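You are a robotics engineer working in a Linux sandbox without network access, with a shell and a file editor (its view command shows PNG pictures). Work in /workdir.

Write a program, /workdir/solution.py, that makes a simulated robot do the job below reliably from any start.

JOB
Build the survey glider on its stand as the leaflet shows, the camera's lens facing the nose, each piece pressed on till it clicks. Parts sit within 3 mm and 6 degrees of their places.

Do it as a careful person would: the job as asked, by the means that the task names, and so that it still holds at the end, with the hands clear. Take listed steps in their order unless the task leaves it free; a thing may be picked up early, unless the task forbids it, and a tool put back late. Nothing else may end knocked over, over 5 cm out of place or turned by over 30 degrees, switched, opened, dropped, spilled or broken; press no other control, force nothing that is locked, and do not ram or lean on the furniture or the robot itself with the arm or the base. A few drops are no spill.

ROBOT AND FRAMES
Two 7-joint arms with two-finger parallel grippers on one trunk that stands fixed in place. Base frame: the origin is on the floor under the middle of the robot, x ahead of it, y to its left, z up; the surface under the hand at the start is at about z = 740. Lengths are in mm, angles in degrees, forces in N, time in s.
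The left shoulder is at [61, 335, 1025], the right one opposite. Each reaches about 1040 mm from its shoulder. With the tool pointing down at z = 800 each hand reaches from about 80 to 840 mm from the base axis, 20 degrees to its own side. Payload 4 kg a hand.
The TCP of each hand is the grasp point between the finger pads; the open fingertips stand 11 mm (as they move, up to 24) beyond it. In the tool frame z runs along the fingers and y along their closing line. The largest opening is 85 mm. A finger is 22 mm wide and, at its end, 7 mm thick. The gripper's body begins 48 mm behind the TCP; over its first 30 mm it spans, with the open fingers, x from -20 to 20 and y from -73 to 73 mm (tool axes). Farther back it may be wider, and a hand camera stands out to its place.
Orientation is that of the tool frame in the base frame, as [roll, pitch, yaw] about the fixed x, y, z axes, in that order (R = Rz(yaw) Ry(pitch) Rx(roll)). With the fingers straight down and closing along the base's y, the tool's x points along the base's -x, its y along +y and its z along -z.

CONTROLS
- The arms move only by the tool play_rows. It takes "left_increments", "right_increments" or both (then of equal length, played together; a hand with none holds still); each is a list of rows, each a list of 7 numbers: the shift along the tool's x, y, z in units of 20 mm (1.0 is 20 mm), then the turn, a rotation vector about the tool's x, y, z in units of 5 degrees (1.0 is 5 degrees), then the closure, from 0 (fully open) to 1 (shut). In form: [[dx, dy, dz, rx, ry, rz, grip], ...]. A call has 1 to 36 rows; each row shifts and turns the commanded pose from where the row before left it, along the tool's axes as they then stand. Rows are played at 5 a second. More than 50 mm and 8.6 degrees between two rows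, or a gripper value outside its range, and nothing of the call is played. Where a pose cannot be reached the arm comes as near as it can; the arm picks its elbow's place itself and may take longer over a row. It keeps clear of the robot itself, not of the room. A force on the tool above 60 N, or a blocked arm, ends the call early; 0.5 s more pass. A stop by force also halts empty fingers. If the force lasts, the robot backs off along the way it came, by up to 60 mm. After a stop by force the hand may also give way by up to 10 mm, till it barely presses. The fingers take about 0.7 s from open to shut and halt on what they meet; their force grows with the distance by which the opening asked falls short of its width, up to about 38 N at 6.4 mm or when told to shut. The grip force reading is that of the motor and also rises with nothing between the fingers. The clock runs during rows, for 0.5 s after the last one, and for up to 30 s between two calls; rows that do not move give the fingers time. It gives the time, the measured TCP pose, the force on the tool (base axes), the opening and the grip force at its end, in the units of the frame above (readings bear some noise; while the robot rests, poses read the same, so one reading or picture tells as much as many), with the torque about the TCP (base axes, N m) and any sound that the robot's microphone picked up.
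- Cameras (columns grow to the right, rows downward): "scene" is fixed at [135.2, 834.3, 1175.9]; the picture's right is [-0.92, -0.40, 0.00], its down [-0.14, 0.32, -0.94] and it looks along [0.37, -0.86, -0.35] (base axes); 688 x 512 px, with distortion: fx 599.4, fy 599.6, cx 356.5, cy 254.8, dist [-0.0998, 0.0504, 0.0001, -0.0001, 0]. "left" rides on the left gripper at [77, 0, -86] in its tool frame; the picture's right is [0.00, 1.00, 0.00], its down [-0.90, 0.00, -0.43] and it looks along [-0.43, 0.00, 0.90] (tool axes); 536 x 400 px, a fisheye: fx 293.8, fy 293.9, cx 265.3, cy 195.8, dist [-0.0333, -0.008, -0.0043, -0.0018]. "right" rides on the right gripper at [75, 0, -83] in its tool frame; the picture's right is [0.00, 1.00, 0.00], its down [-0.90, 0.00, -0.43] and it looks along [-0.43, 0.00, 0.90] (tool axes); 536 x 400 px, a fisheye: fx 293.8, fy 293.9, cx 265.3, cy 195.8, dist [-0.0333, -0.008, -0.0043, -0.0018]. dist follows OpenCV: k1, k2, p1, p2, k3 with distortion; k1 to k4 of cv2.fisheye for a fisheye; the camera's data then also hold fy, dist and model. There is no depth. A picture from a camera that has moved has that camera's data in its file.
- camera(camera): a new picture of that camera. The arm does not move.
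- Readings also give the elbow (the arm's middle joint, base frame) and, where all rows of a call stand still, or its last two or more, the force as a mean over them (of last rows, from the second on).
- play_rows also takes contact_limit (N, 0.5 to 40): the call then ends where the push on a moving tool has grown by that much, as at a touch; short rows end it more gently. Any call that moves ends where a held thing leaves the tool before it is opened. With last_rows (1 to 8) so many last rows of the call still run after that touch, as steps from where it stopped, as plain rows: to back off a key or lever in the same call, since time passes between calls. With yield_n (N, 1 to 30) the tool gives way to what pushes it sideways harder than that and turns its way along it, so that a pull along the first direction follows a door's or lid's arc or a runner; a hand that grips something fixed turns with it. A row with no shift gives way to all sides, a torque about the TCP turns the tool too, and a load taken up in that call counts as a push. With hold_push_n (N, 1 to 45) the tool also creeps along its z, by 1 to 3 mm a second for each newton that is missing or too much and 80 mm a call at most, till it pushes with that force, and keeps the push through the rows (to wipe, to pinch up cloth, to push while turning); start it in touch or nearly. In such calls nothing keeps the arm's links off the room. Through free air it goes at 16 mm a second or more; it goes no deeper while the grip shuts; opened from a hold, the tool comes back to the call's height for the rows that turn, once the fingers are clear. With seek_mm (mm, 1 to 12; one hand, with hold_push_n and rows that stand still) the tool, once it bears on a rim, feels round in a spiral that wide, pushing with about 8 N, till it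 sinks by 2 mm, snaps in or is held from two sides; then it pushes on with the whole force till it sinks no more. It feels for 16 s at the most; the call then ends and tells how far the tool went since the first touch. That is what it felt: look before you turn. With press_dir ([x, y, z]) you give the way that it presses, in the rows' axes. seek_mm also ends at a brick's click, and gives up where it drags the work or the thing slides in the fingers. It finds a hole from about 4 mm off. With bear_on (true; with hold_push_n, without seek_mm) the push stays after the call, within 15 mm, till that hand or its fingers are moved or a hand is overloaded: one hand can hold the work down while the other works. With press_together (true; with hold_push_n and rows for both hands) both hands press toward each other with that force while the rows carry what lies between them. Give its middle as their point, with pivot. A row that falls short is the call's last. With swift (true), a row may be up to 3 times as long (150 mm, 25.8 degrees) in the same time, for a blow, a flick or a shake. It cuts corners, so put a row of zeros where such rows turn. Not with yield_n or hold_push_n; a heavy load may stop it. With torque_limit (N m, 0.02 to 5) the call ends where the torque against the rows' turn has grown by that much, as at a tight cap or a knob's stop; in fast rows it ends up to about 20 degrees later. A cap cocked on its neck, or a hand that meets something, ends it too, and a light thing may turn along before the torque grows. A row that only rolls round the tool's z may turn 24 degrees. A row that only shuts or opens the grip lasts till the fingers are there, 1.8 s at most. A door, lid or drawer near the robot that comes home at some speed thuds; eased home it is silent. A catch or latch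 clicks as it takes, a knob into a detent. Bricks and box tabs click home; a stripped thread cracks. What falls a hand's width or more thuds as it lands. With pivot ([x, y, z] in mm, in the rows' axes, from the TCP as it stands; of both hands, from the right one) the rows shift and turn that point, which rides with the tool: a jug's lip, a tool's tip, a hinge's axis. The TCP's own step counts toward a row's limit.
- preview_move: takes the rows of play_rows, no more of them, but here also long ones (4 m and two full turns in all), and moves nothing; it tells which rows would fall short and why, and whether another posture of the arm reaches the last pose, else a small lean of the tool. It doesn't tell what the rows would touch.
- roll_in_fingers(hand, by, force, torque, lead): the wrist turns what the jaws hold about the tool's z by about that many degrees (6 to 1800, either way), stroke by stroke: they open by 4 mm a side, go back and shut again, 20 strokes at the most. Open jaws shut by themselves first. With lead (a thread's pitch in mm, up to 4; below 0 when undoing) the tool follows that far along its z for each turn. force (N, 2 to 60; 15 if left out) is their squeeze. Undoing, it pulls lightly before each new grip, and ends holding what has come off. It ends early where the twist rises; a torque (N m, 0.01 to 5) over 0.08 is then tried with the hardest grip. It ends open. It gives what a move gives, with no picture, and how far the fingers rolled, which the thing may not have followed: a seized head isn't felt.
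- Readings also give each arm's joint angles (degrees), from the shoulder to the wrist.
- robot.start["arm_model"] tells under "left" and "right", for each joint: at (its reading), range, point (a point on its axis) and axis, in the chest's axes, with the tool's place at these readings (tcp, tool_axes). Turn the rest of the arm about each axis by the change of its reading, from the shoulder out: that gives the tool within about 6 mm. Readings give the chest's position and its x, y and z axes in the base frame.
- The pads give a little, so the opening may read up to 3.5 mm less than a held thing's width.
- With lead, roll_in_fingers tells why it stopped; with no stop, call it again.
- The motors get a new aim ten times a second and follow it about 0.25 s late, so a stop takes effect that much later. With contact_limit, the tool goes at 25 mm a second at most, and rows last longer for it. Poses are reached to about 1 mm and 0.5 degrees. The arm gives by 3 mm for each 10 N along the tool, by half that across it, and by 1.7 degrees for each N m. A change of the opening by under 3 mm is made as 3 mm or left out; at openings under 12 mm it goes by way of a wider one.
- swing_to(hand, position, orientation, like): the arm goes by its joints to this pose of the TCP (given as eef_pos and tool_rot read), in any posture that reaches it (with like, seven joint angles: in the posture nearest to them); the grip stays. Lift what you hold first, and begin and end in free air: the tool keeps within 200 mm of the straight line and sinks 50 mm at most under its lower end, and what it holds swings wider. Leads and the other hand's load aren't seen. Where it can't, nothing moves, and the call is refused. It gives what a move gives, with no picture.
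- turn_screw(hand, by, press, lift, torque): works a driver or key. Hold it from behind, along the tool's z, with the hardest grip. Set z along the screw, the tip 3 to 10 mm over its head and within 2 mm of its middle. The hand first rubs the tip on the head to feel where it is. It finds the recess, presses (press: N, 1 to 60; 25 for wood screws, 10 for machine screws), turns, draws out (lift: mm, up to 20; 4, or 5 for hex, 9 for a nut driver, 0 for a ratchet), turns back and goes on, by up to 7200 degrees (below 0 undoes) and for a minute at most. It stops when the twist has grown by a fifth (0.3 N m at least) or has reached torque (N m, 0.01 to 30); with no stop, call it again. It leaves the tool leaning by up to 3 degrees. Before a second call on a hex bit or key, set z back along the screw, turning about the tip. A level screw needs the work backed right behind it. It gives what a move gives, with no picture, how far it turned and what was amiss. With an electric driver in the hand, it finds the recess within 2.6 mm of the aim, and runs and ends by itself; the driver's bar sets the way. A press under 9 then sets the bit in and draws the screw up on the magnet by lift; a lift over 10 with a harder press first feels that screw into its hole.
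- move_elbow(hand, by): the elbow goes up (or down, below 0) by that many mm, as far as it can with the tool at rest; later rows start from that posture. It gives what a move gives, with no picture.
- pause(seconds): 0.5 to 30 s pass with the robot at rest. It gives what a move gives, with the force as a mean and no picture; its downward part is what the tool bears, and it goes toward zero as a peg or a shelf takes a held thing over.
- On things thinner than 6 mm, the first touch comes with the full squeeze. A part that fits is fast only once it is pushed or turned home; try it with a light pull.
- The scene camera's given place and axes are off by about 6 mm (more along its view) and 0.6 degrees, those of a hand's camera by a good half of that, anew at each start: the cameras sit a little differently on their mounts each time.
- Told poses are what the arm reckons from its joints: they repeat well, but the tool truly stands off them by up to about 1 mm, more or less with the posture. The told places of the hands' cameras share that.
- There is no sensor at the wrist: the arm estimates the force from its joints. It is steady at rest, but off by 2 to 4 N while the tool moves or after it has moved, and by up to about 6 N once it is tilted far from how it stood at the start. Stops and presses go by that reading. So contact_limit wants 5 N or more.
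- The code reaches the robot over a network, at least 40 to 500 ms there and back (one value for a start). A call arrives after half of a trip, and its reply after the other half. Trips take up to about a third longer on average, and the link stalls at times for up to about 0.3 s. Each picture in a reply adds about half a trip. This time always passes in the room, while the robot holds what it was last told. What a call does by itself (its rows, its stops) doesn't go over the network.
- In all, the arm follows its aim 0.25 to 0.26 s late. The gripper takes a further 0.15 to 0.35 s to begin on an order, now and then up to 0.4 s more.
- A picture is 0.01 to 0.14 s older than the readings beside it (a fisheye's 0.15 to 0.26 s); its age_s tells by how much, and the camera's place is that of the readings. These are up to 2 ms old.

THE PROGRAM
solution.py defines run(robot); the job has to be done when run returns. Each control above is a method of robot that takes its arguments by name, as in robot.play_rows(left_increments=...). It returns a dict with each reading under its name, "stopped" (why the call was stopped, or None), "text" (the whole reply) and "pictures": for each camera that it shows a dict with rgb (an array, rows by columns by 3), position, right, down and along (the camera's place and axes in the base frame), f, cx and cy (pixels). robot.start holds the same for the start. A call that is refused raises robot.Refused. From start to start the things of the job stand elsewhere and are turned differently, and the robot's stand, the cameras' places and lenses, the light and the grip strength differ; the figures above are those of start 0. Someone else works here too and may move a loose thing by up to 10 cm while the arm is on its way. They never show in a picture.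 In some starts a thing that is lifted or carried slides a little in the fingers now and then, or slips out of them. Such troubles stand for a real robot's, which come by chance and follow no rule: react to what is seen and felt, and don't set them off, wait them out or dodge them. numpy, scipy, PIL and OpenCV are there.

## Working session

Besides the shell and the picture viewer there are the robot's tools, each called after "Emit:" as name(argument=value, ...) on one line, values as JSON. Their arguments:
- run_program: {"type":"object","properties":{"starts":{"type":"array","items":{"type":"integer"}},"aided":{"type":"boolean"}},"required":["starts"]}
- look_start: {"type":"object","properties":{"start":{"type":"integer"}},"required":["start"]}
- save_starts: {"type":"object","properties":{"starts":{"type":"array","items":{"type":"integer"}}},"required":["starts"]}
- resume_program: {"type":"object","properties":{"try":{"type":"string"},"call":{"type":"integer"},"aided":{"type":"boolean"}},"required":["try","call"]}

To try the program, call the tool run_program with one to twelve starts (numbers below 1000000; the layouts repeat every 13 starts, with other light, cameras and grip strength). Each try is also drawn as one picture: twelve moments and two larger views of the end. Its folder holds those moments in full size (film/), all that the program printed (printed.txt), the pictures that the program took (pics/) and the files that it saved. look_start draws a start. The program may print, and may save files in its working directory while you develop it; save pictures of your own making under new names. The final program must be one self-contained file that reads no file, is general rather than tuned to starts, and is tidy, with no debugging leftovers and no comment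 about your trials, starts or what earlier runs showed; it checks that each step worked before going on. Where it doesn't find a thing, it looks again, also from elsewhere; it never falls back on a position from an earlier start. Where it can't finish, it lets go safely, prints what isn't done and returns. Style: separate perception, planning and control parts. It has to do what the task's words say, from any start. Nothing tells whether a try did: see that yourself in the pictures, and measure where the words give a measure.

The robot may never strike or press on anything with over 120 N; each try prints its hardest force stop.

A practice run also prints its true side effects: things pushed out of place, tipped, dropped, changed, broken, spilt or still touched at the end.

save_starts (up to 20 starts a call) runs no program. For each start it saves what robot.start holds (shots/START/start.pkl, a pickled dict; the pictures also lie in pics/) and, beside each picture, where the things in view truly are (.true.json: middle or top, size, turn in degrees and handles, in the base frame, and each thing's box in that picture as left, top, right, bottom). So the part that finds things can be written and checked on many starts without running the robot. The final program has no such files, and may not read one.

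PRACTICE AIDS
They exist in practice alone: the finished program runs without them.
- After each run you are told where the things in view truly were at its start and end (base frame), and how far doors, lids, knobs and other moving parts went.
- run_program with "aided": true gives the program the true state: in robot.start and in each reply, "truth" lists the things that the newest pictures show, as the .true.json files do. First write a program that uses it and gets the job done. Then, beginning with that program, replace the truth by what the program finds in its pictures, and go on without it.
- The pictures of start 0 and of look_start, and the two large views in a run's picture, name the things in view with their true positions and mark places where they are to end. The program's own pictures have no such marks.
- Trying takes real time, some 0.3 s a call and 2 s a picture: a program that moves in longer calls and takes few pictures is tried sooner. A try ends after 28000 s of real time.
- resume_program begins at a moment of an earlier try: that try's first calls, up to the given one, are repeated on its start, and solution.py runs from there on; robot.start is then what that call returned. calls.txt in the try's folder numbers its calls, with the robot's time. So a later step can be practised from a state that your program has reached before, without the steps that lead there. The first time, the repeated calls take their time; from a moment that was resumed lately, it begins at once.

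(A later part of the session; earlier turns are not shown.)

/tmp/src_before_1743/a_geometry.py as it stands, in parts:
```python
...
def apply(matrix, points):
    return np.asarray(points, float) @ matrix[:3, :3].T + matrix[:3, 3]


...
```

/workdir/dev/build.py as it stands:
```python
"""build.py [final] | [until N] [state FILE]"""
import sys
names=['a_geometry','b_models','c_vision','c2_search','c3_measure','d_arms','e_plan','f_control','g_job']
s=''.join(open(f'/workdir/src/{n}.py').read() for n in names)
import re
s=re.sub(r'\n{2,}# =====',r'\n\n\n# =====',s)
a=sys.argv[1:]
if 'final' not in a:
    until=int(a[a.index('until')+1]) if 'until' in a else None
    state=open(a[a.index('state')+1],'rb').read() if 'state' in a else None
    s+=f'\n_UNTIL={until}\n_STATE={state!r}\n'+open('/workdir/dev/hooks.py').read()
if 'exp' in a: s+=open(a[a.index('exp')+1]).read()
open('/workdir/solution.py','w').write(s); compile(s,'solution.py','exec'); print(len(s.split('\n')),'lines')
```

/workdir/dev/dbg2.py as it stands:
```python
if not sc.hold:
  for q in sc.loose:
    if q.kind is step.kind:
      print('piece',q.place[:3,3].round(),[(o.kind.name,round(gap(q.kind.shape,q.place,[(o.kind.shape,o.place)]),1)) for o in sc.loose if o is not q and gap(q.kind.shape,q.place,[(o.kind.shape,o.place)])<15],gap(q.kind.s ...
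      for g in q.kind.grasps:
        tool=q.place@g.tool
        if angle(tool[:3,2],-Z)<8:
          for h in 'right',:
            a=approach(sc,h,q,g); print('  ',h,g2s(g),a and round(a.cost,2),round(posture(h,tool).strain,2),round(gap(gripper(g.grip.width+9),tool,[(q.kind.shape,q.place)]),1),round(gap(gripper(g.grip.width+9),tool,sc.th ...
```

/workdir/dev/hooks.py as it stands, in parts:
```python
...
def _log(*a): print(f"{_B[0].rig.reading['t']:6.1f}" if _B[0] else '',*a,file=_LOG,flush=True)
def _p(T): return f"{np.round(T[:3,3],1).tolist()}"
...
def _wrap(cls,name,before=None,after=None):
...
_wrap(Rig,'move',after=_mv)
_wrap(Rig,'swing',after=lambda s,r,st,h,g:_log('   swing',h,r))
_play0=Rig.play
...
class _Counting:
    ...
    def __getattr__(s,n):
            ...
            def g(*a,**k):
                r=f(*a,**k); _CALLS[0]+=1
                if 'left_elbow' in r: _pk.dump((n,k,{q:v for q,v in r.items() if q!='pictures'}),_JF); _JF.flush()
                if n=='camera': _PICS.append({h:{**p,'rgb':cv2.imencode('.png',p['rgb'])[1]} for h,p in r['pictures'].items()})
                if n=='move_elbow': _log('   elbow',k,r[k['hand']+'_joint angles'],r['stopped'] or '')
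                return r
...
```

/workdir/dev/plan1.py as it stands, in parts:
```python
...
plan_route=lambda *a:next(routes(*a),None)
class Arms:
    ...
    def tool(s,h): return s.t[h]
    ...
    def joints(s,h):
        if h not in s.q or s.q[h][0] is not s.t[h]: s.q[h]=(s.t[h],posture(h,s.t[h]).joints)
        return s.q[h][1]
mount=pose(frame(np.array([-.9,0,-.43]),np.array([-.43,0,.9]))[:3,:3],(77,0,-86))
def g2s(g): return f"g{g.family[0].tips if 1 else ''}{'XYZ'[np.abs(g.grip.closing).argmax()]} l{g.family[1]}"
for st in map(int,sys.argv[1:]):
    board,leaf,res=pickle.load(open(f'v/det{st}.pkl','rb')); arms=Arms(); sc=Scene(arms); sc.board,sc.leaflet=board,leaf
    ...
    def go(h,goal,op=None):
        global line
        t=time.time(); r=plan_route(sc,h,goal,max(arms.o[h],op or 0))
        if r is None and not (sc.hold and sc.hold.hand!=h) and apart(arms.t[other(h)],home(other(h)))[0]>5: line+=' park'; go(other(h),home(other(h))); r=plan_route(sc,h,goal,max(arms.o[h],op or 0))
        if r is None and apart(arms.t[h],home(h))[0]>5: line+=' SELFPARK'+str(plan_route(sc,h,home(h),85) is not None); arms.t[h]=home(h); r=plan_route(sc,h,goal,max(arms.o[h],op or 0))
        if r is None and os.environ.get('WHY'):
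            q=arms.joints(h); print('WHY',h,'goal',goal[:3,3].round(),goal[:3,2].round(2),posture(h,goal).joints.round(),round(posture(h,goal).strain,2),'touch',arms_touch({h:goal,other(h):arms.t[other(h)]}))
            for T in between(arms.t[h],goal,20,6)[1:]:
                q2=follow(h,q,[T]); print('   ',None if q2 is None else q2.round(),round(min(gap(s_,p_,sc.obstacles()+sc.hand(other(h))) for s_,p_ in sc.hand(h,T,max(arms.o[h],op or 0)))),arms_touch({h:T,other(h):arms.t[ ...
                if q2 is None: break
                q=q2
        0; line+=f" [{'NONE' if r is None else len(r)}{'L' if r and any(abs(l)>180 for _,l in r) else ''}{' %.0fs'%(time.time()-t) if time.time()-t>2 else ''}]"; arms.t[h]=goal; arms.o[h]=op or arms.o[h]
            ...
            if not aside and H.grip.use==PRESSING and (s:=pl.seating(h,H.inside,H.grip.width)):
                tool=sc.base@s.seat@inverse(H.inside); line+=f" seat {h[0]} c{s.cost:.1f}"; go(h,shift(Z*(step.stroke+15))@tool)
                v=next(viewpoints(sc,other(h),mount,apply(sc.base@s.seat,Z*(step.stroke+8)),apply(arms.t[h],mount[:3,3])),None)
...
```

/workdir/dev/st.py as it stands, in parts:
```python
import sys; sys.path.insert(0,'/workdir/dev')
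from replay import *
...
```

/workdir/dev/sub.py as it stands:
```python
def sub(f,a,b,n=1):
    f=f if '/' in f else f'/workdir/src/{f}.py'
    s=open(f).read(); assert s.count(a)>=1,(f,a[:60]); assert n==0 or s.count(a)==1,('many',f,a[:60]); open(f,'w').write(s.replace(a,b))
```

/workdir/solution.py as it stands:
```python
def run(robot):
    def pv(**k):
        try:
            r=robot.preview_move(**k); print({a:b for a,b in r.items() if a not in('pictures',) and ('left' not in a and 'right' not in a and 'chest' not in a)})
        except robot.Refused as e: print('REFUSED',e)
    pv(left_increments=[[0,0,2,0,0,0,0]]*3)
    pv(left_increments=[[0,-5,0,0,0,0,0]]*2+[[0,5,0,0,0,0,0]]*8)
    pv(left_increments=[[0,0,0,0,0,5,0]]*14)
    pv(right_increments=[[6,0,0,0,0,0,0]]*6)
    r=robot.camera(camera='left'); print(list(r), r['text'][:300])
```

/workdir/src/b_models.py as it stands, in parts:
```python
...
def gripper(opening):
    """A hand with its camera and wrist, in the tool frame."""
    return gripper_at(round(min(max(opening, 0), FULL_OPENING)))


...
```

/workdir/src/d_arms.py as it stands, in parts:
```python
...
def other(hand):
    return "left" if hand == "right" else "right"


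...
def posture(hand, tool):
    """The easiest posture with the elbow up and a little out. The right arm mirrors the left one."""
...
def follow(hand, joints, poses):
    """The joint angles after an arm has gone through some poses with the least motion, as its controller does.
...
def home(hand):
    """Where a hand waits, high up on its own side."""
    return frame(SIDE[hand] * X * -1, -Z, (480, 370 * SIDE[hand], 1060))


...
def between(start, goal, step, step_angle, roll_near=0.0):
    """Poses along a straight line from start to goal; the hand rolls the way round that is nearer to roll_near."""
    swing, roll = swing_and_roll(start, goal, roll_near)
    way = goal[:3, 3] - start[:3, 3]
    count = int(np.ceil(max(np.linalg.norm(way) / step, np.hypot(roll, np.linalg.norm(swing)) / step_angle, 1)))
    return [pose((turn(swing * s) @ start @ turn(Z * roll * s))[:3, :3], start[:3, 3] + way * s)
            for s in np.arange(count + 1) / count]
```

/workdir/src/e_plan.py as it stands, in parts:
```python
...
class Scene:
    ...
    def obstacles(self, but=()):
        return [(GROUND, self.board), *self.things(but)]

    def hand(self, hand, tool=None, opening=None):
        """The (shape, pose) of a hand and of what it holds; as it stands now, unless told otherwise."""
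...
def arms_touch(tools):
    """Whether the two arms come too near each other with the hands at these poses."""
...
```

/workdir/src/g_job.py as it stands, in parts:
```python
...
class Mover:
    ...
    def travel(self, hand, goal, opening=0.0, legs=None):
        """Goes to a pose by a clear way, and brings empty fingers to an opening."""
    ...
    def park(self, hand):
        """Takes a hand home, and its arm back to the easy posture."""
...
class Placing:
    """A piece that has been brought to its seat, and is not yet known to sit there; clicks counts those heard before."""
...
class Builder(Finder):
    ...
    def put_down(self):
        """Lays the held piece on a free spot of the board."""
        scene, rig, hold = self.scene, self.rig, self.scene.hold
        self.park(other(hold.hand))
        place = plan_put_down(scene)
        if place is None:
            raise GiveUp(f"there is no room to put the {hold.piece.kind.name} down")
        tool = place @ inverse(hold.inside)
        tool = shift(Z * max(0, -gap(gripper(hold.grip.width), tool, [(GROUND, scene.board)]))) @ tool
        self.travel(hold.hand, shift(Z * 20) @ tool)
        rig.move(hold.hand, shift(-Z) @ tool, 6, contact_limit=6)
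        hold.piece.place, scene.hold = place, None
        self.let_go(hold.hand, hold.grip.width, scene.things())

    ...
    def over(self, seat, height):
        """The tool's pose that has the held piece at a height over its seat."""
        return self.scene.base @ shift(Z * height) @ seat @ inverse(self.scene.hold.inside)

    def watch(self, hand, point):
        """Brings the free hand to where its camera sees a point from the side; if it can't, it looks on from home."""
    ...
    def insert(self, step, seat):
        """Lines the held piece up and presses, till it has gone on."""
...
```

```bash
cd /workdir && cat > /tmp/dbgw.py <<'EOF'
import re
s=open('/workdir/dev/plan1.py').read()
s=s.replace("line+=' SELFPARK'+str(plan_route(sc,h,home(h),85) is not None);","line+=' SELFPARK'+str(plan_route(sc,h,home(h),85) is not None); why(h);")
s=s.replace("for st in map(int","""def why(h):
    q=arms.joints(h); o=arms.t[other(h)]; print('WHY',h,arms.t[h][:3,3].round(),arms.t[h][:3,2].round(2),q.round(),'other',o[:3,3].round(),posture(other(h),o).wrist.round(),posture(other(h),o).elbow.round(),'own wrist',posture(h,arms.t[h]).wrist.round(),arms_touch({h:arms.t[h],other(h):o}))
    for T in between(arms.t[h],home(h),40,12)[1:]:
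        q2=follow(h,q,[T]); print('   ',None if q2 is None else q2.round(),round(min(gap(s_,p_,sc.obstacles()+sc.hand(other(h))) for s_,p_ in sc.hand(h,T,85))),arms_touch({h:T,other(h):o}))
        if q2 is None: break
        q=q2
    print('start room',gap(gripper(85),arms.t[h],sc.obstacles()+sc.hand(other(h))))
    sys.exit()
for st in map(int""")
sys.path.insert(0,'/workdir/dev') if 0 else None
open('/workdir/dev/plan2.py','w').write(s)
EOF
python3 -c "import sys;exec(open('/tmp/dbgw.py').read())"; timeout 500 python3 dev/plan2.py 6 2>&1 | cut -c1-250 | head -60
```

```text
== start 6
long pin in hole 3 pick r g(0, -4.5, 5)X l0 c3.1 [1] [1] meet g(0, 0, 24)Y l0 c0.9 z834 [1] [1L] seat l c0.0 [1L] v0.0 [1L] [1L] (9s)
WHY right [293. 230. 905.] [ 0.39  0.32 -0.87] [ 52.  40. -39.  95.  66.  47.  95.] other [415.  83. 882.] [ 417.   77. 1191.] [ 299.  306. 1371.] own wrist [ 174.  132. 1173.] False
    [ 48.  36. -40.  99.  62.  45.  91.] 15 False
    [ 42.  32. -41. 103.  58.  43.  89.] 13 False
    [ 37.  29. -42. 106.  52.  42.  88.] 7 False
    [ 30.  25. -44. 108.  46.  41.  88.] 6 False
    [ 24.  22. -46. 110.  39.  41.  90.] -1 True
    [ 16.  19. -48. 111.  32.  41.  93.] -6 False
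    [  9.  16. -49. 112.  25.  42.  96.] -1 False
    [  1.  14. -50. 112.  18.  45.  99.] 15 False
    [ -5.  12. -49. 111.  13.  47. 102.] 15 False
    [-10.  10. -48. 110.   9.  51. 103.] 15 False
    [-15.  10. -45. 108.   6.  55. 104.] 15 False
    [-18.  10. -42. 105.   5.  59. 103.] 15 False
    [-20.  10. -40. 103.   4.  63. 100.] 15 False
    [-23.  11. -37.  99.   5.  67.  98.] 15 False
    [-24.  13. -34.  95.   6.  71.  94.] 15 False
    [-25.  15. -32.  91.   7.  75.  91.] 15 False
    [-26.  17. -29.  86.   8.  79.  87.] 15 False
start room 15.0
```

```bash
cd /workdir && python3 - <<'EOF'
import sys; sys.path.insert(0,'dev')
from sub import sub
sub('g_job','''        scene, rig, hold = self.scene, self.rig, self.scene.hold
        self.travel(hold.hand, self.over(seat, step.stroke + 18))
        self.placing = Placing(hold, seat, rig.clicks)
        self.watch(other(hold.hand), apply(scene.base @ seat, Z * (step.stroke + 5)))
''','''        scene, rig, hold = self.scene, self.rig, self.scene.hold
        free, above = other(hold.hand), self.over(seat, step.stroke + 18)
        if SIDE[free] * (rig.tool(free) - above)[1, 3] < 40:
            self.park(free)
        self.travel(hold.hand, above)
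        self.placing = Placing(hold, seat, rig.clicks)
        self.watch(free, apply(scene.base @ seat, Z * (step.stroke + 5)))
''')
sub('/workdir/dev/plan1.py',"""line+=f" seat {h[0]} c{s.cost:.1f}"; go(h,""","""line+=f" seat {h[0]} c{s.cost:.1f}"; SIDE[other(h)]*(arms.t[other(h)]-tool)[1,3]<40 and go(other(h),home(other(h))); go(h,""")
sub('/workdir/dev/hooks.py',"_wrap(Rig,'swing'","_wrap(Rig,'can_go',after=lambda s,r,st,h,legs:r or _log('   preview no',h,len(legs),_p(legs[-1][0]),_PV[0][:200]))\n_PV=['']\n_wrap(Builder,'watch',after=lambda s,r,st,h,p:_log('  watch',h,_p(s.rig.tool(h)),'eye',(apply(s.rig.tool(h),s.eyes.mount[h][:3,3])-p).round().tolist(),'setbacks',len(s.scene.setbacks)))\n_wrap(Rig,'swing'")
sub('/workdir/dev/hooks.py',"                if n=='move_elbow'","                if n=='preview_move': _PV[0]=r['text']\n                if n=='move_elbow'")
EOF
ALL=1 timeout 500 python3 dev/plan1.py 6 2>&1 | cut -c1-200 | head -20; python3 dev/build.py; python3 -m pyflakes solution.py 2>&1 | head; grep -n "hold=H and" dev/hooks.py | cut -c1-100
```

```text
== start 6
beam on the stand  pick l g(5, 0, 4)Y l0 c1.4 [1] [1] seat l c1.1 [2] v0.0 [1L] [1L] (1s)
long pin in hole 3 pick r g(0, -4.5, 5)X l0 c3.1 [1] [1] meet g(0, 0, 24)Y l0 c0.9 z834 [1] [1L] seat l c0.0 [1L] v0.0 [1L] [1L] (9s)
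long pin in hole 4 pick r g(0, -4.5, 5)X l0 c3.5 [1] [1] meet g(0, 0, 24)Y l0 c0.6 z834 [1] [1] seat l c0.0 [1] [1] v0.0 [1L] [1L] (6s)
long pin in hole 8 pick l g(0, -4.5, 5)X l0 c3.6 [1] [1] meet g(0, 0, 24)Y l0 c0.5 z834 [1] [1L] seat r c0.0 [2] [1L] v0.0 [1L] [1L] (7s)
long pin in hole 9 pick l g(0, -4.5, 5)X l0 c4.1 [1] [1] meet g(0, 0, 24)Y l0 c0.7 z834 [1] [1L] seat r c0.0 [2] [2L] v0.0 [1L] [1L] (4s)
short pin in hole  pick r g(0, -4.5, 5)X l0 c2.9 [1] [1] meet g(0, 0, 24)Y l0 c0.6 z866 [2] [1] seat l c0.0 [1] v0.0 [1] [1] (3s)
short pin in hole  pick l g(0, -4.5, 5)X l0 c3.6 [1] [1] meet g(0, 0, 24)Y l0 c0.6 z839 [1] [1L] seat r c0.0 [2] [1L] v0.0 [1L] [1L] (7s)
green-tipped wing  ASIDE red-tipped wing pick l g(0, 5, 11.5)X l0 c0.1 [1] [2] PUTDOWN [3] ASIDE tailplane pick r g(0, 0, 8.5)Y l0 c0.3 [1] [1] PUTDOWN [1] pick l g(0, -5, 4)X l-10 c1.2 [1] [1L] seat 
red-tipped wing    pick l g(0, 5, 11.5)X l0 c0.4 [1] [2] seat l c0.1 [2] v0.0 [1] [1] (1s)
wing clamp         pick l g(0, 0, 4)Y l-20 c2.0 [1] [1] seat l c0.3 [2] v0.0 [1L] [1L] (1s)
tailplane          pick r g(0, 0, 8.5)Y l0 c0.3 [1] [1] seat r c0.0 [3L] v0.1 [1L] [1L] (1s)
fin                pick l g(0, -6.5, 7)X l0 c2.9 [1] [1] meet g(0, 0, 5)Y l0 c0.6 z824 [1] [1] seat r c0.0 [2] v0.0 [1] [1L] (2s)
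canopy             pick l g(0, -7, 7)X l0 c3.0 [1] [1] meet g(0, 0, 3)Y l0 c0.8 z891 [1] [1] seat r c0.0 [1] v0.0 [1] [1] (1s)
camera pod         pick r g(0, 0, 5)Y l0 c1.1 [1] [2] seat r c0.0 [2L] v0.0 [1L] [1L] (2s)
2421 lines
python3.13: No module named pyflakes
109:        hold=H and (H.hand,sc.loose.index(H.piece),H.inside,[i for i,g in enumerate(H.piece.kind
```

Emit:
run_program(starts=[5,6,7,8,9,10,11,12])

```text
start 5: the program ran to its end; ended at 964 s after 620 calls; force stops 1, the hardest at 60 N; side effects: none; picture: runs/019_start5/film.png
truly, at the start (base frame, mm): glider stand middle [458.0, -60.0, 783.0], turned -90.0 degrees; fuselage beam middle [437.0, 64.0, 759.0], turned -90.0 degrees; long jumbo pin middle [265.0, -235.0, 747.0], turned -4.0 degrees; long jumbo pin middle [352.0, -436.0, 756.0], turned 62.0 degrees; long jumbo pin middle [460.0, -229.0, 756.0], turned -30.0 degrees; long jumbo pin middle [338.0, -360.0, 779.0], turned -90.0 degrees; short jumbo pin middle [384.0, -222.0, 756.0], turned -18.0 degrees; short jumbo pin middle [335.0, -395.0, 756.0], turned -70.0 degrees; green-tipped wing middle [539.0, 194.0, 762.0], turned 80.0 degrees; red-tipped wing middle [548.0, -261.0, 762.0], turned -92.0 degrees; wing clamp middle [449.0, 109.0, 759.0], turned 83.0 degrees; tailplane middle [427.0, -341.0, 759.0], turned -128.0 degrees; tail fin middle [435.0, 323.0, 752.0], turned 100.0 degrees; canopy middle [428.0, 257.0, 760.0], turned 8.0 degrees; camera pod middle [461.0, 171.0, 764.0], turned 90.0 degrees; glider board middle [450.0, -60.0, 750.0], turned -90.0 degrees
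truly, at the end (base frame, mm): glider stand middle [459.0, -60.0, 783.0], turned -90.0 degrees; fuselage beam middle [448.0, -60.0, 809.0], turned -90.0 degrees; long jumbo pin middle [539.0, -60.0, 828.0], turned 14.0 degrees; long jumbo pin middle [519.0, -60.0, 828.0], turned -168.0 degrees; long jumbo pin middle [439.0, -60.0, 828.0], turned 102.0 degrees; long jumbo pin middle [419.0, -60.0, 828.0], turned -98.0 degrees; green-tipped wing middle [430.0, 30.0, 832.0], turned -90.0 degrees; red-tipped wing middle [427.0, -151.0, 832.0], turned -91.0 degrees; wing clamp middle [429.0, -60.0, 848.0], turned 89.0 degrees; tailplane middle [531.0, -60.0, 828.0], turned -90.0 degrees; tail fin middle [534.0, -60.0, 873.0], turned -91.0 degrees; canopy middle [379.0, -60.0, 833.0], turned 89.0 degrees; camera pod middle [475.0, -60.0, 834.0], turned -91.0 degrees; duster middle [631.0, 464.0, 758.0], its own corners [[725.0, 516.0, 745.0], [722.0, 429.0, 750.0], [540.0, 457.0, 741.0], [593.0, 550.0, 741.0]], 25% lying open; teal t-shirt middle [643.0, -561.0, 772.0], its own corners (two of the hem, then the upper outer ends) [[564.0, -565.0, 741.0], [636.0, -557.0, 741.0], [692.0, -659.0, 741.0], [588.0, -484.0, 741.0]], the middle of its top edge [727.0, -583.0, 745.0], 21% lying open; glider board middle [450.0, -60.0, 750.0], turned -90.0 degrees
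beam on the stand: done
long pin in hole 3: done
long pin in hole 4: done
long pin in hole 8: done
long pin in hole 9: done
short pin in hole 1: done
short pin in hole 6: done
green-tipped wing: done
red-tipped wing: done
wing clamp: done
tailplane: the fingers are empty
tailplane: done
fin: done
canopy: done
camera pod: done
The glider is built.

start 6: the program ran to its end; ended at 631 s after 265 calls; force stops 0; side effects: none; picture: runs/019_start6/film.png
truly, at the start (base frame, mm): glider stand middle [394.0, 86.0, 783.0], turned -95.0 degrees; fuselage beam middle [388.0, 215.0, 759.0], turned 91.0 degrees; long jumbo pin middle [262.0, 167.0, 756.0], turned -77.0 degrees; long jumbo pin middle [272.0, -312.0, 747.0], turned -82.0 degrees; long jumbo pin middle [345.0, -178.0, 756.0], turned -20.0 degrees; long jumbo pin middle [430.0, -241.0, 756.0], turned 136.0 degrees; short jumbo pin middle [339.0, -274.0, 757.0], turned 19.0 degrees; short jumbo pin middle [342.0, -126.0, 757.0], turned -36.0 degrees; green-tipped wing middle [485.0, 353.0, 762.0], turned -89.0 degrees; red-tipped wing middle [484.0, -103.0, 762.0], turned -93.0 degrees; wing clamp middle [282.0, 387.0, 759.0], turned -137.0 degrees; tailplane middle [406.0, -106.0, 759.0], turned -88.0 degrees; tail fin middle [357.0, 476.0, 755.0], turned 85.0 degrees; canopy middle [365.0, 385.0, 760.0], turned -59.0 degrees; camera pod middle [320.0, 300.0, 764.0], turned -118.0 degrees; glider board middle [388.0, 99.0, 750.0], turned -91.0 degrees
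truly, at the end (base frame, mm): glider stand middle [394.0, 86.0, 783.0], turned -95.0 degrees; fuselage beam middle [405.0, 85.0, 809.0], turned 85.0 degrees; long jumbo pin middle [335.0, 91.0, 828.0], turned 76.0 degrees; long jumbo pin middle [272.0, -312.0, 747.0], turned -82.0 degrees; long jumbo pin middle [414.0, 84.0, 828.0], turned 76.0 degrees; long jumbo pin middle [434.0, 82.0, 828.0], turned -176.0 degrees; short jumbo pin middle [341.0, -274.0, 756.0], turned 19.0 degrees; short jumbo pin middle [344.0, -127.0, 756.0], turned -36.0 degrees; green-tipped wing middle [485.0, 353.0, 762.0], turned -89.0 degrees; red-tipped wing middle [484.0, -103.0, 762.0], turned -93.0 degrees; wing clamp middle [282.0, 386.0, 759.0], turned -137.0 degrees; tailplane middle [406.0, -106.0, 759.0], turned -88.0 degrees; tail fin middle [357.0, 476.0, 755.0], turned 85.0 degrees; canopy middle [365.0, 385.0, 760.0], turned -59.0 degrees; camera pod middle [321.0, 300.0, 764.0], turned -118.0 degrees; teal t-shirt middle [593.0, -410.0, 772.0], its own corners (two of the hem, then the upper outer ends) [[514.0, -415.0, 741.0], [586.0, -406.0, 741.0], [643.0, -509.0, 741.0], [538.0, -334.0, 741.0]], the middle of its top edge [677.0, -433.0, 745.0], 21% lying open
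beam on the stand: done
long pin in hole 3: done
long pin in hole 4: done
long pin in hole 8: done
long pin in hole 9: the fingers did not get hold of the long pin
long pin in hole 9: the fingers did not get hold of the long pin
long pin in hole 9: the fingers did not get hold of the long pin
long pin in hole 9: the fingers did not get hold of the long pin
long pin in hole 9: there is no clear way for the left hand
long pin in hole 9: the fingers did not get hold of the long pin
long pin in hole 9: there is no clear way for the left hand
long pin in hole 9: the fingers did not get hold of the long pin
long pin in hole 9: the fingers did not get hold of the long pin
long pin in hole 9: the fingers did not get hold of the long pin
Stopping: dev: too many mishaps.
Not done: long pin in hole 9, short pin in hole 1, short pin in hole 6, green-tipped wing, red-tipped wing, wing clamp, tailplane, fin, canopy, camera pod.

start 7: the program ran to its end; ended at 979 s after 633 calls; force stops 0; side effects: none; picture: runs/019_start7/film.png
truly, at the start (base frame, mm): glider stand middle [374.0, -30.0, 783.0], turned 89.0 degrees; fuselage beam middle [429.0, 55.0, 759.0], turned 83.0 degrees; long jumbo pin middle [279.0, -119.0, 756.0], turned 91.0 degrees; long jumbo pin middle [364.0, -266.0, 756.0], turned 169.0 degrees; long jumbo pin middle [360.0, -378.0, 756.0], turned -131.0 degrees; long jumbo pin middle [260.0, -257.0, 756.0], turned -177.0 degrees; short jumbo pin middle [328.0, -332.0, 756.0], turned 84.0 degrees; short jumbo pin middle [451.0, -384.0, 756.0], turned 172.0 degrees; green-tipped wing middle [493.0, 196.0, 762.0], turned -88.0 degrees; red-tipped wing middle [456.0, -226.0, 762.0], turned -115.0 degrees; wing clamp middle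 [289.0, 280.0, 759.0], turned -92.0 degrees; tailplane middle [294.0, -432.0, 759.0], turned -6.0 degrees; tail fin middle [404.0, 218.0, 756.0], turned -69.0 degrees; canopy middle [310.0, 120.0, 764.0], turned -78.0 degrees; camera pod middle [373.0, 167.0, 764.0], turned 30.0 degrees; teal t-shirt middle [593.0, -560.0, 772.0], its own corners (two of the hem, then the upper outer ends) [[514.0, -565.0, 741.0], [586.0, -556.0, 741.0], [643.0, -659.0, 741.0], [538.0, -484.0, 741.0]], the middle of its top edge [677.0, -583.0, 745.0], 21% lying open
truly, at the end (base frame, mm): glider stand middle [374.0, -31.0, 783.0], turned 90.0 degrees; fuselage beam middle [385.0, -31.0, 809.0], turned 90.0 degrees; long jumbo pin middle [314.0, -30.0, 828.0], turned -103.0 degrees; long jumbo pin middle [414.0, -31.0, 829.0], turned 105.0 degrees; long jumbo pin middle [394.0, -31.0, 829.0], turned 81.0 degrees; long jumbo pin middle [294.0, -30.0, 828.0], turned -79.0 degrees; green-tipped wing middle [403.0, -122.0, 832.0], turned 90.0 degrees; red-tipped wing middle [403.0, 60.0, 832.0], turned 90.0 degrees; wing clamp middle [404.0, -31.0, 848.0], turned 90.0 degrees; tailplane middle [302.0, -30.0, 828.0], turned 88.0 degrees; tail fin middle [299.0, -30.0, 873.0], turned 93.0 degrees; canopy middle [454.0, -31.0, 833.0], turned 89.0 degrees; camera pod middle [358.0, -31.0, 834.0], turned 90.0 degrees; duster middle [581.0, 464.0, 758.0], its own corners [[675.0, 516.0, 745.0], [672.0, 429.0, 750.0], [489.0, 458.0, 741.0], [542.0, 550.0, 741.0]], 25% lying open; teal t-shirt middle [593.0, -560.0, 772.0], its own corners (two of the hem, then the upper outer ends) [[514.0, -565.0, 741.0], [586.0, -556.0, 741.0], [643.0, -659.0, 741.0], [538.0, -484.0, 741.0]], the middle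 of its top edge [677.0, -583.0, 745.0], 21% lying open; glider leaflet middle [668.0, -116.0, 873.0], turned -89.0 degrees
beam on the stand: done
long pin in hole 3: done
long pin in hole 4: done
long pin in hole 8: done
long pin in hole 9: done
short pin in hole 1: done
short pin in hole 6: done
green-tipped wing: done
red-tipped wing: done
wing clamp: the wing clamp is no longer where it was seen
wing clamp: done
tailplane: done
fin: done
canopy: done
camera pod: done
The glider is built.

start 8: the program ran to its end; ended at 966 s after 581 calls; force stops 0; side effects: none; picture: runs/019_start8/film.png
truly, at the start (base frame, mm): glider stand middle [467.0, -21.0, 783.0], turned -108.0 degrees; fuselage beam middle [490.0, 82.0, 759.0], turned -90.0 degrees; long jumbo pin middle [388.0, -140.0, 779.0], turned -90.0 degrees; long jumbo pin middle [435.0, -322.0, 756.0], turned 149.0 degrees; long jumbo pin middle [456.0, -169.0, 756.0], turned -163.0 degrees; long jumbo pin middle [503.0, -340.0, 756.0], turned -123.0 degrees; short jumbo pin middle [461.0, -364.0, 756.0], turned -105.0 degrees; short jumbo pin middle [360.0, -320.0, 756.0], turned -177.0 degrees; green-tipped wing middle [593.0, 246.0, 762.0], turned -88.0 degrees; red-tipped wing middle [598.0, -210.0, 762.0], turned -92.0 degrees; wing clamp middle [475.0, 247.0, 759.0], turned -116.0 degrees; tailplane middle [520.0, -215.0, 759.0], turned -87.0 degrees; tail fin middle [386.0, 195.0, 756.0], turned 47.0 degrees; canopy middle [406.0, 336.0, 760.0], turned -156.0 degrees; camera pod middle [444.0, 190.0, 764.0], turned -27.0 degrees; teal t-shirt middle [693.0, -510.0, 772.0], its own corners (two of the hem, then the upper outer ends) [[614.0, -515.0, 741.0], [686.0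, -506.0, 741.0], [743.0, -609.0, 741.0], [638.0, -434.0, 741.0]], the middle of its top edge [777.0, -533.0, 745.0], 21% lying open
truly, at the end (base frame, mm): glider stand middle [468.0, -21.0, 783.0], turned -108.0 degrees; fuselage beam middle [478.0, -24.0, 809.0], turned 72.0 degrees; long jumbo pin middle [506.0, -34.0, 829.0], turned -72.0 degrees; long jumbo pin middle [392.0, 4.0, 829.0], turned -95.0 degrees; long jumbo pin middle [487.0, -27.0, 829.0], turned -97.0 degrees; long jumbo pin middle [411.0, -2.0, 829.0], turned 152.0 degrees; green-tipped wing middle [467.0, -116.0, 832.0], turned 72.0 degrees; red-tipped wing middle [524.0, 56.0, 832.0], turned 72.0 degrees; wing clamp middle [496.0, -31.0, 848.0], turned -107.0 degrees; tailplane middle [399.0, 1.0, 828.0], turned 71.0 degrees; tail fin middle [396.0, 2.0, 873.0], turned 72.0 degrees; canopy middle [544.0, -46.0, 833.0], turned -106.0 degrees; camera pod middle [453.0, -16.0, 834.0], turned 73.0 degrees; teal t-shirt middle [693.0, -510.0, 772.0], its own corners (two of the hem, then the upper outer ends) [[614.0, -515.0, 741.0], [686.0, -506.0, 741.0], [743.0, -609.0, 741.0], [638.0, -434.0, 741.0]], the middle of its top edge [777.0, -533.0, 745.0], 21% lying open; duster middle [681.0, 514.0, 758.0], its own corners [[775.0, 566.0, 745.0], [772.0, 479.0, 750.0], [589.0, 508.0, 741.0], [642.0, 600.0, 741.0]], 25% lying open
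beam on the stand: done
long pin in hole 3: done
long pin in hole 4: done
long pin in hole 8: done
long pin in hole 9: the long pin doesn't sit in the fingers as it should
long pin in hole 9: done
short pin in hole 1: done
short pin in hole 6: done
green-tipped wing: done
red-tipped wing: done
wing clamp: done
tailplane: done
fin: done
canopy: done
camera pod: done
The glider is built.

start 9: the program ran to its end; ended at 1209 s after 631 calls; force stops 0; side effects: none; picture: runs/019_start9/film.png
truly, at the start (base frame, mm): glider stand middle [458.0, -10.0, 783.0], turned -90.0 degrees; fuselage beam middle [440.0, 82.0, 759.0], turned -90.0 degrees; long jumbo pin middle [331.0, 51.0, 756.0], turned 64.0 degrees; long jumbo pin middle [409.0, -238.0, 756.0], turned -54.0 degrees; long jumbo pin middle [361.0, -354.0, 756.0], turned -159.0 degrees; long jumbo pin middle [421.0, -278.0, 756.0], turned 7.0 degrees; short jumbo pin middle [442.0, -373.0, 756.0], turned -13.0 degrees; short jumbo pin middle [308.0, -382.0, 756.0], turned -60.0 degrees; green-tipped wing middle [581.0, 318.0, 762.0], turned -138.0 degrees; red-tipped wing middle [552.0, -294.0, 762.0], turned -93.0 degrees; wing clamp middle [424.0, 239.0, 759.0], turned -174.0 degrees; tailplane middle [478.0, -209.0, 759.0], turned -93.0 degrees; tail fin middle [390.0, 332.0, 756.0], turned 173.0 degrees; canopy middle [334.0, 266.0, 760.0], turned -72.0 degrees; camera pod middle [355.0, 182.0, 764.0], turned 26.0 degrees; glider board middle [450.0, -10.0, 750.0], turned -90.0 degrees
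truly, at the end (base frame, mm): glider stand middle [458.0, -10.0, 783.0], turned -90.0 degrees; fuselage beam middle [448.0, -10.0, 809.0], turned -90.0 degrees; long jumbo pin middle [418.0, -10.0, 828.0], turned 80.0 degrees; long jumbo pin middle [518.0, -10.0, 828.0], turned -168.0 degrees; long jumbo pin middle [438.0, -10.0, 828.0], turned -102.0 degrees; long jumbo pin middle [538.0, -10.0, 828.0], turned -100.0 degrees; green-tipped wing middle [429.0, 80.0, 832.0], turned -90.0 degrees; red-tipped wing middle [426.0, -101.0, 832.0], turned -92.0 degrees; wing clamp middle [428.0, -10.0, 848.0], turned -89.0 degrees; tailplane middle [530.0, -10.0, 828.0], turned -90.0 degrees; tail fin middle [533.0, -10.0, 873.0], turned -91.0 degrees; canopy middle [378.0, -10.0, 833.0], turned -92.0 degrees; camera pod middle [474.0, -10.0, 834.0], turned -90.0 degrees; teal t-shirt middle [643.0, -511.0, 772.0], its own corners (two of the hem, then the upper outer ends) [[564.0, -515.0, 741.0], [636.0, -507.0, 741.0], [692.0, -609.0, 741.0], [588.0, -434.0, 741.0]], the middle of its top edge [727.0, -533.0, 745.0], 21% lying open; duster middle [631.0, 514.0, 758.0], its own corners [[725.0, 566.0, 745.0], [722.0, 479.0, 750.0], [540.0, 507.0, 741.0], [593.0, 600.0, 741.0]], 25% lying open
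beam on the stand: done
long pin in hole 3: done
long pin in hole 4: done
long pin in hole 8: done
long pin in hole 9: done
short pin in hole 1: the piece has slipped out of the fingers
short pin in hole 1: done
short pin in hole 6: done
green-tipped wing: done
red-tipped wing: done
wing clamp: done
tailplane: done
fin: done
canopy: done
camera pod: done
The glider is built.

start 10: the program ran to its end; ended at 1029 s after 647 calls; force stops 1, the hardest at 60 N; side effects: none; picture: runs/019_start10/film.png
truly, at the start (base frame, mm): glider stand middle [408.0, -60.0, 783.0], turned -90.0 degrees; fuselage beam middle [334.0, 71.0, 759.0], turned -111.0 degrees; long jumbo pin middle [263.0, -68.0, 756.0], turned -27.0 degrees; long jumbo pin middle [410.0, -381.0, 756.0], turned 30.0 degrees; long jumbo pin middle [336.0, -438.0, 756.0], turned 177.0 degrees; long jumbo pin middle [299.0, -458.0, 753.0], turned -44.0 degrees; short jumbo pin middle [324.0, -341.0, 756.0], turned -16.0 degrees; short jumbo pin middle [351.0, -253.0, 756.0], turned 70.0 degrees; green-tipped wing middle [493.0, 196.0, 762.0], turned -88.0 degrees; red-tipped wing middle [498.0, -260.0, 762.0], turned -92.0 degrees; wing clamp middle [307.0, 264.0, 759.0], turned -85.0 degrees; tailplane middle [420.0, -265.0, 759.0], turned -87.0 degrees; tail fin middle [365.0, 319.0, 756.0], turned -172.0 degrees; canopy middle [424.0, 301.0, 760.0], turned -33.0 degrees; camera pod middle [390.0, 160.0, 764.0], turned 88.0 degrees; glider board middle [400.0, -60.0, 750.0], turned -90.0 degrees
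truly, at the end (base frame, mm): glider stand middle [408.0, -60.0, 783.0], turned -90.0 degrees; fuselage beam middle [398.0, -60.0, 809.0], turned -90.0 degrees; long jumbo pin middle [388.0, -60.0, 829.0], turned 104.0 degrees; long jumbo pin middle [368.0, -60.0, 829.0], turned 103.0 degrees; long jumbo pin middle [468.0, -60.0, 828.0], turned -167.0 degrees; long jumbo pin middle [488.0, -60.0, 828.0], turned -142.0 degrees; green-tipped wing middle [379.0, 31.0, 832.0], turned -90.0 degrees; red-tipped wing middle [378.0, -150.0, 832.0], turned -91.0 degrees; wing clamp middle [378.0, -60.0, 848.0], turned 92.0 degrees; tailplane middle [481.0, -60.0, 828.0], turned -90.0 degrees; tail fin middle [484.0, -60.0, 873.0], turned -91.0 degrees; canopy middle [328.0, -60.0, 833.0], turned -91.0 degrees; camera pod middle [424.0, -60.0, 834.0], turned -91.0 degrees; duster middle [581.0, 464.0, 758.0], its own corners [[675.0, 516.0, 745.0], [672.0, 429.0, 750.0], [489.0, 458.0, 741.0], [542.0, 550.0, 741.0]], 25% lying open; teal t-shirt middle [593.0, -560.0, 772.0], its own corners (two of the hem, then the upper outer ends) [[514.0, -565.0, 741.0], [586.0, -556.0, 741.0], [643.0, -659.0, 741.0], [538.0, -484.0, 741.0]], the middle of its top edge [677.0, -583.0, 745.0], 21% lying open; glider leaflet middle [683.0, -75.0, 873.0], turned -94.0 degrees
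beam on the stand: done
long pin in hole 3: done
long pin in hole 4: the long pin doesn't sit in the fingers as it should
long pin in hole 4: the long pin doesn't sit in the fingers as it should
long pin in hole 4: done
long pin in hole 8: done
long pin in hole 9: done
short pin in hole 1: done
short pin in hole 6: done
green-tipped wing: the piece has slipped out of the fingers
green-tipped wing: done
red-tipped wing: done
wing clamp: done
tailplane: done
fin: done
canopy: done
camera pod: done
The glider is built.

start 11: the program ran to its end; ended at 919 s after 568 calls; force stops 0; side effects: none; picture: runs/019_start11/film.png
truly, at the start (base frame, mm): glider stand middle [458.0, -60.0, 783.0], turned -90.0 degrees; fuselage beam middle [440.0, 32.0, 759.0], turned -90.0 degrees; long jumbo pin middle [314.0, -161.0, 756.0], turned 77.0 degrees; long jumbo pin middle [491.0, -245.0, 756.0], turned 60.0 degrees; long jumbo pin middle [407.0, -237.0, 756.0], turned -58.0 degrees; long jumbo pin middle [335.0, -423.0, 756.0], turned -59.0 degrees; short jumbo pin middle [445.0, -216.0, 756.0], turned 14.0 degrees; short jumbo pin middle [364.0, -274.0, 756.0], turned 12.0 degrees; green-tipped wing middle [524.0, 163.0, 762.0], turned -93.0 degrees; red-tipped wing middle [548.0, -260.0, 762.0], turned -92.0 degrees; wing clamp middle [343.0, 128.0, 759.0], turned 120.0 degrees; tailplane middle [425.0, -381.0, 759.0], turned -45.0 degrees; tail fin middle [346.0, 312.0, 756.0], turned -164.0 degrees; canopy middle [458.0, 300.0, 760.0], turned 71.0 degrees; camera pod middle [422.0, 224.0, 764.0], turned 48.0 degrees; glider board middle [450.0, -60.0, 750.0], turned -90.0 degrees
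truly, at the end (base frame, mm): glider stand middle [458.0, -60.0, 783.0], turned -90.0 degrees; fuselage beam middle [447.0, -60.0, 809.0], turned -90.0 degrees; long jumbo pin middle [438.0, -60.0, 828.0], turned -100.0 degrees; long jumbo pin middle [538.0, -60.0, 828.0], turned 12.0 degrees; long jumbo pin middle [418.0, -60.0, 829.0], turned -77.0 degrees; long jumbo pin middle [518.0, -60.0, 828.0], turned 147.0 degrees; green-tipped wing middle [429.0, 31.0, 832.0], turned -90.0 degrees; red-tipped wing middle [429.0, -151.0, 832.0], turned -90.0 degrees; wing clamp middle [428.0, -60.0, 848.0], turned 92.0 degrees; tailplane middle [530.0, -60.0, 828.0], turned -90.0 degrees; tail fin middle [533.0, -60.0, 873.0], turned -89.0 degrees; canopy middle [378.0, -60.0, 833.0], turned 89.0 degrees; camera pod middle [474.0, -60.0, 834.0], turned -90.0 degrees; duster middle [631.0, 464.0, 758.0], its own corners [[725.0, 516.0, 745.0], [722.0, 429.0, 750.0], [539.0, 458.0, 741.0], [592.0, 550.0, 741.0]], 25% lying open; teal t-shirt middle [643.0, -560.0, 772.0], its own corners (two of the hem, then the upper outer ends) [[564.0, -565.0, 741.0], [636.0, -556.0, 741.0], [693.0, -659.0, 741.0], [588.0, -484.0, 741.0]], the middle of its top edge [727.0, -583.0, 745.0], 21% lying open; glider leaflet middle [742.0, -176.0, 873.0], turned -97.0 degrees
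beam on the stand: done
long pin in hole 3: done
long pin in hole 4: done
long pin in hole 8: done
long pin in hole 9: done
short pin in hole 1: done
short pin in hole 6: done
green-tipped wing: done
red-tipped wing: done
wing clamp: done
tailplane: done
fin: done
canopy: done
camera pod: done
The glider is built.

start 12: the program ran to its end; ended at 948 s after 646 calls; force stops 0; side effects: none; picture: runs/019_start12/film.png
truly, at the start (base frame, mm): glider stand middle [458.0, 40.0, 783.0], turned -90.0 degrees; fuselage beam middle [381.0, 144.0, 759.0], turned -85.0 degrees; long jumbo pin middle [306.0, -39.0, 755.0], turned -112.0 degrees; long jumbo pin middle [362.0, -343.0, 756.0], turned -96.0 degrees; long jumbo pin middle [414.0, -192.0, 756.0], turned 104.0 degrees; long jumbo pin middle [363.0, -170.0, 756.0], turned 4.0 degrees; short jumbo pin middle [399.0, -302.0, 756.0], turned -69.0 degrees; short jumbo pin middle [373.0, -210.0, 756.0], turned 61.0 degrees; green-tipped wing middle [543.0, 296.0, 762.0], turned -88.0 degrees; red-tipped wing middle [553.0, -144.0, 762.0], turned 87.0 degrees; wing clamp middle [334.0, 236.0, 759.0], turned 137.0 degrees; tailplane middle [470.0, -165.0, 759.0], turned -87.0 degrees; tail fin middle [457.0, 340.0, 756.0], turned -150.0 degrees; canopy middle [385.0, 350.0, 760.0], turned 3.0 degrees; camera pod middle [351.0, 296.0, 764.0], turned -14.0 degrees; teal t-shirt middle [643.0, -460.0, 772.0], its own corners (two of the hem, then the upper outer ends) [[564.0, -465.0, 741.0], [636.0, -456.0, 741.0], [693.0, -559.0, 741.0], [588.0, -384.0, 741.0]], the middle of its top edge [727.0, -483.0, 745.0], 21% lying open
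truly, at the end (base frame, mm): glider stand middle [459.0, 40.0, 783.0], turned -90.0 degrees; fuselage beam middle [448.0, 40.0, 809.0], turned -90.0 degrees; long jumbo pin middle [419.0, 40.0, 828.0], turned 78.0 degrees; long jumbo pin middle [439.0, 40.0, 828.0], turned 39.0 degrees; long jumbo pin middle [519.0, 40.0, 829.0], turned -80.0 degrees; long jumbo pin middle [539.0, 40.0, 829.0], turned -78.0 degrees; green-tipped wing middle [429.0, 131.0, 832.0], turned -90.0 degrees; red-tipped wing middle [430.0, -50.0, 832.0], turned -90.0 degrees; wing clamp middle [429.0, 40.0, 848.0], turned 91.0 degrees; tailplane middle [531.0, 40.0, 828.0], turned -90.0 degrees; tail fin middle [534.0, 41.0, 873.0], turned -89.0 degrees; canopy middle [379.0, 40.0, 833.0], turned -90.0 degrees; camera pod middle [475.0, 40.0, 834.0], turned -90.0 degrees; teal t-shirt middle [643.0, -460.0, 772.0], its own corners (two of the hem, then the upper outer ends) [[564.0, -465.0, 741.0], [636.0, -456.0, 741.0], [693.0, -559.0, 741.0], [588.0, -384.0, 741.0]], the middle of its top edge [727.0, -483.0, 745.0], 21% lying open; duster middle [631.0, 564.0, 758.0], its own corners [[724.0, 616.0, 745.0], [722.0, 529.0, 750.0], [539.0, 558.0, 741.0], [592.0, 650.0, 741.0]], 25% lying open; glider leaflet middle [728.0, 96.0, 873.0], turned -94.0 degrees
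beam on the stand: done
long pin in hole 3: done
long pin in hole 4: done
long pin in hole 8: done
long pin in hole 9: done
short pin in hole 1: done
short pin in hole 6: done
green-tipped wing: done
red-tipped wing: done
wing clamp: done
tailplane: done
fin: the camera pod is no longer where it was seen
fin: done
canopy: done
camera pod: done
The glider is built.
```

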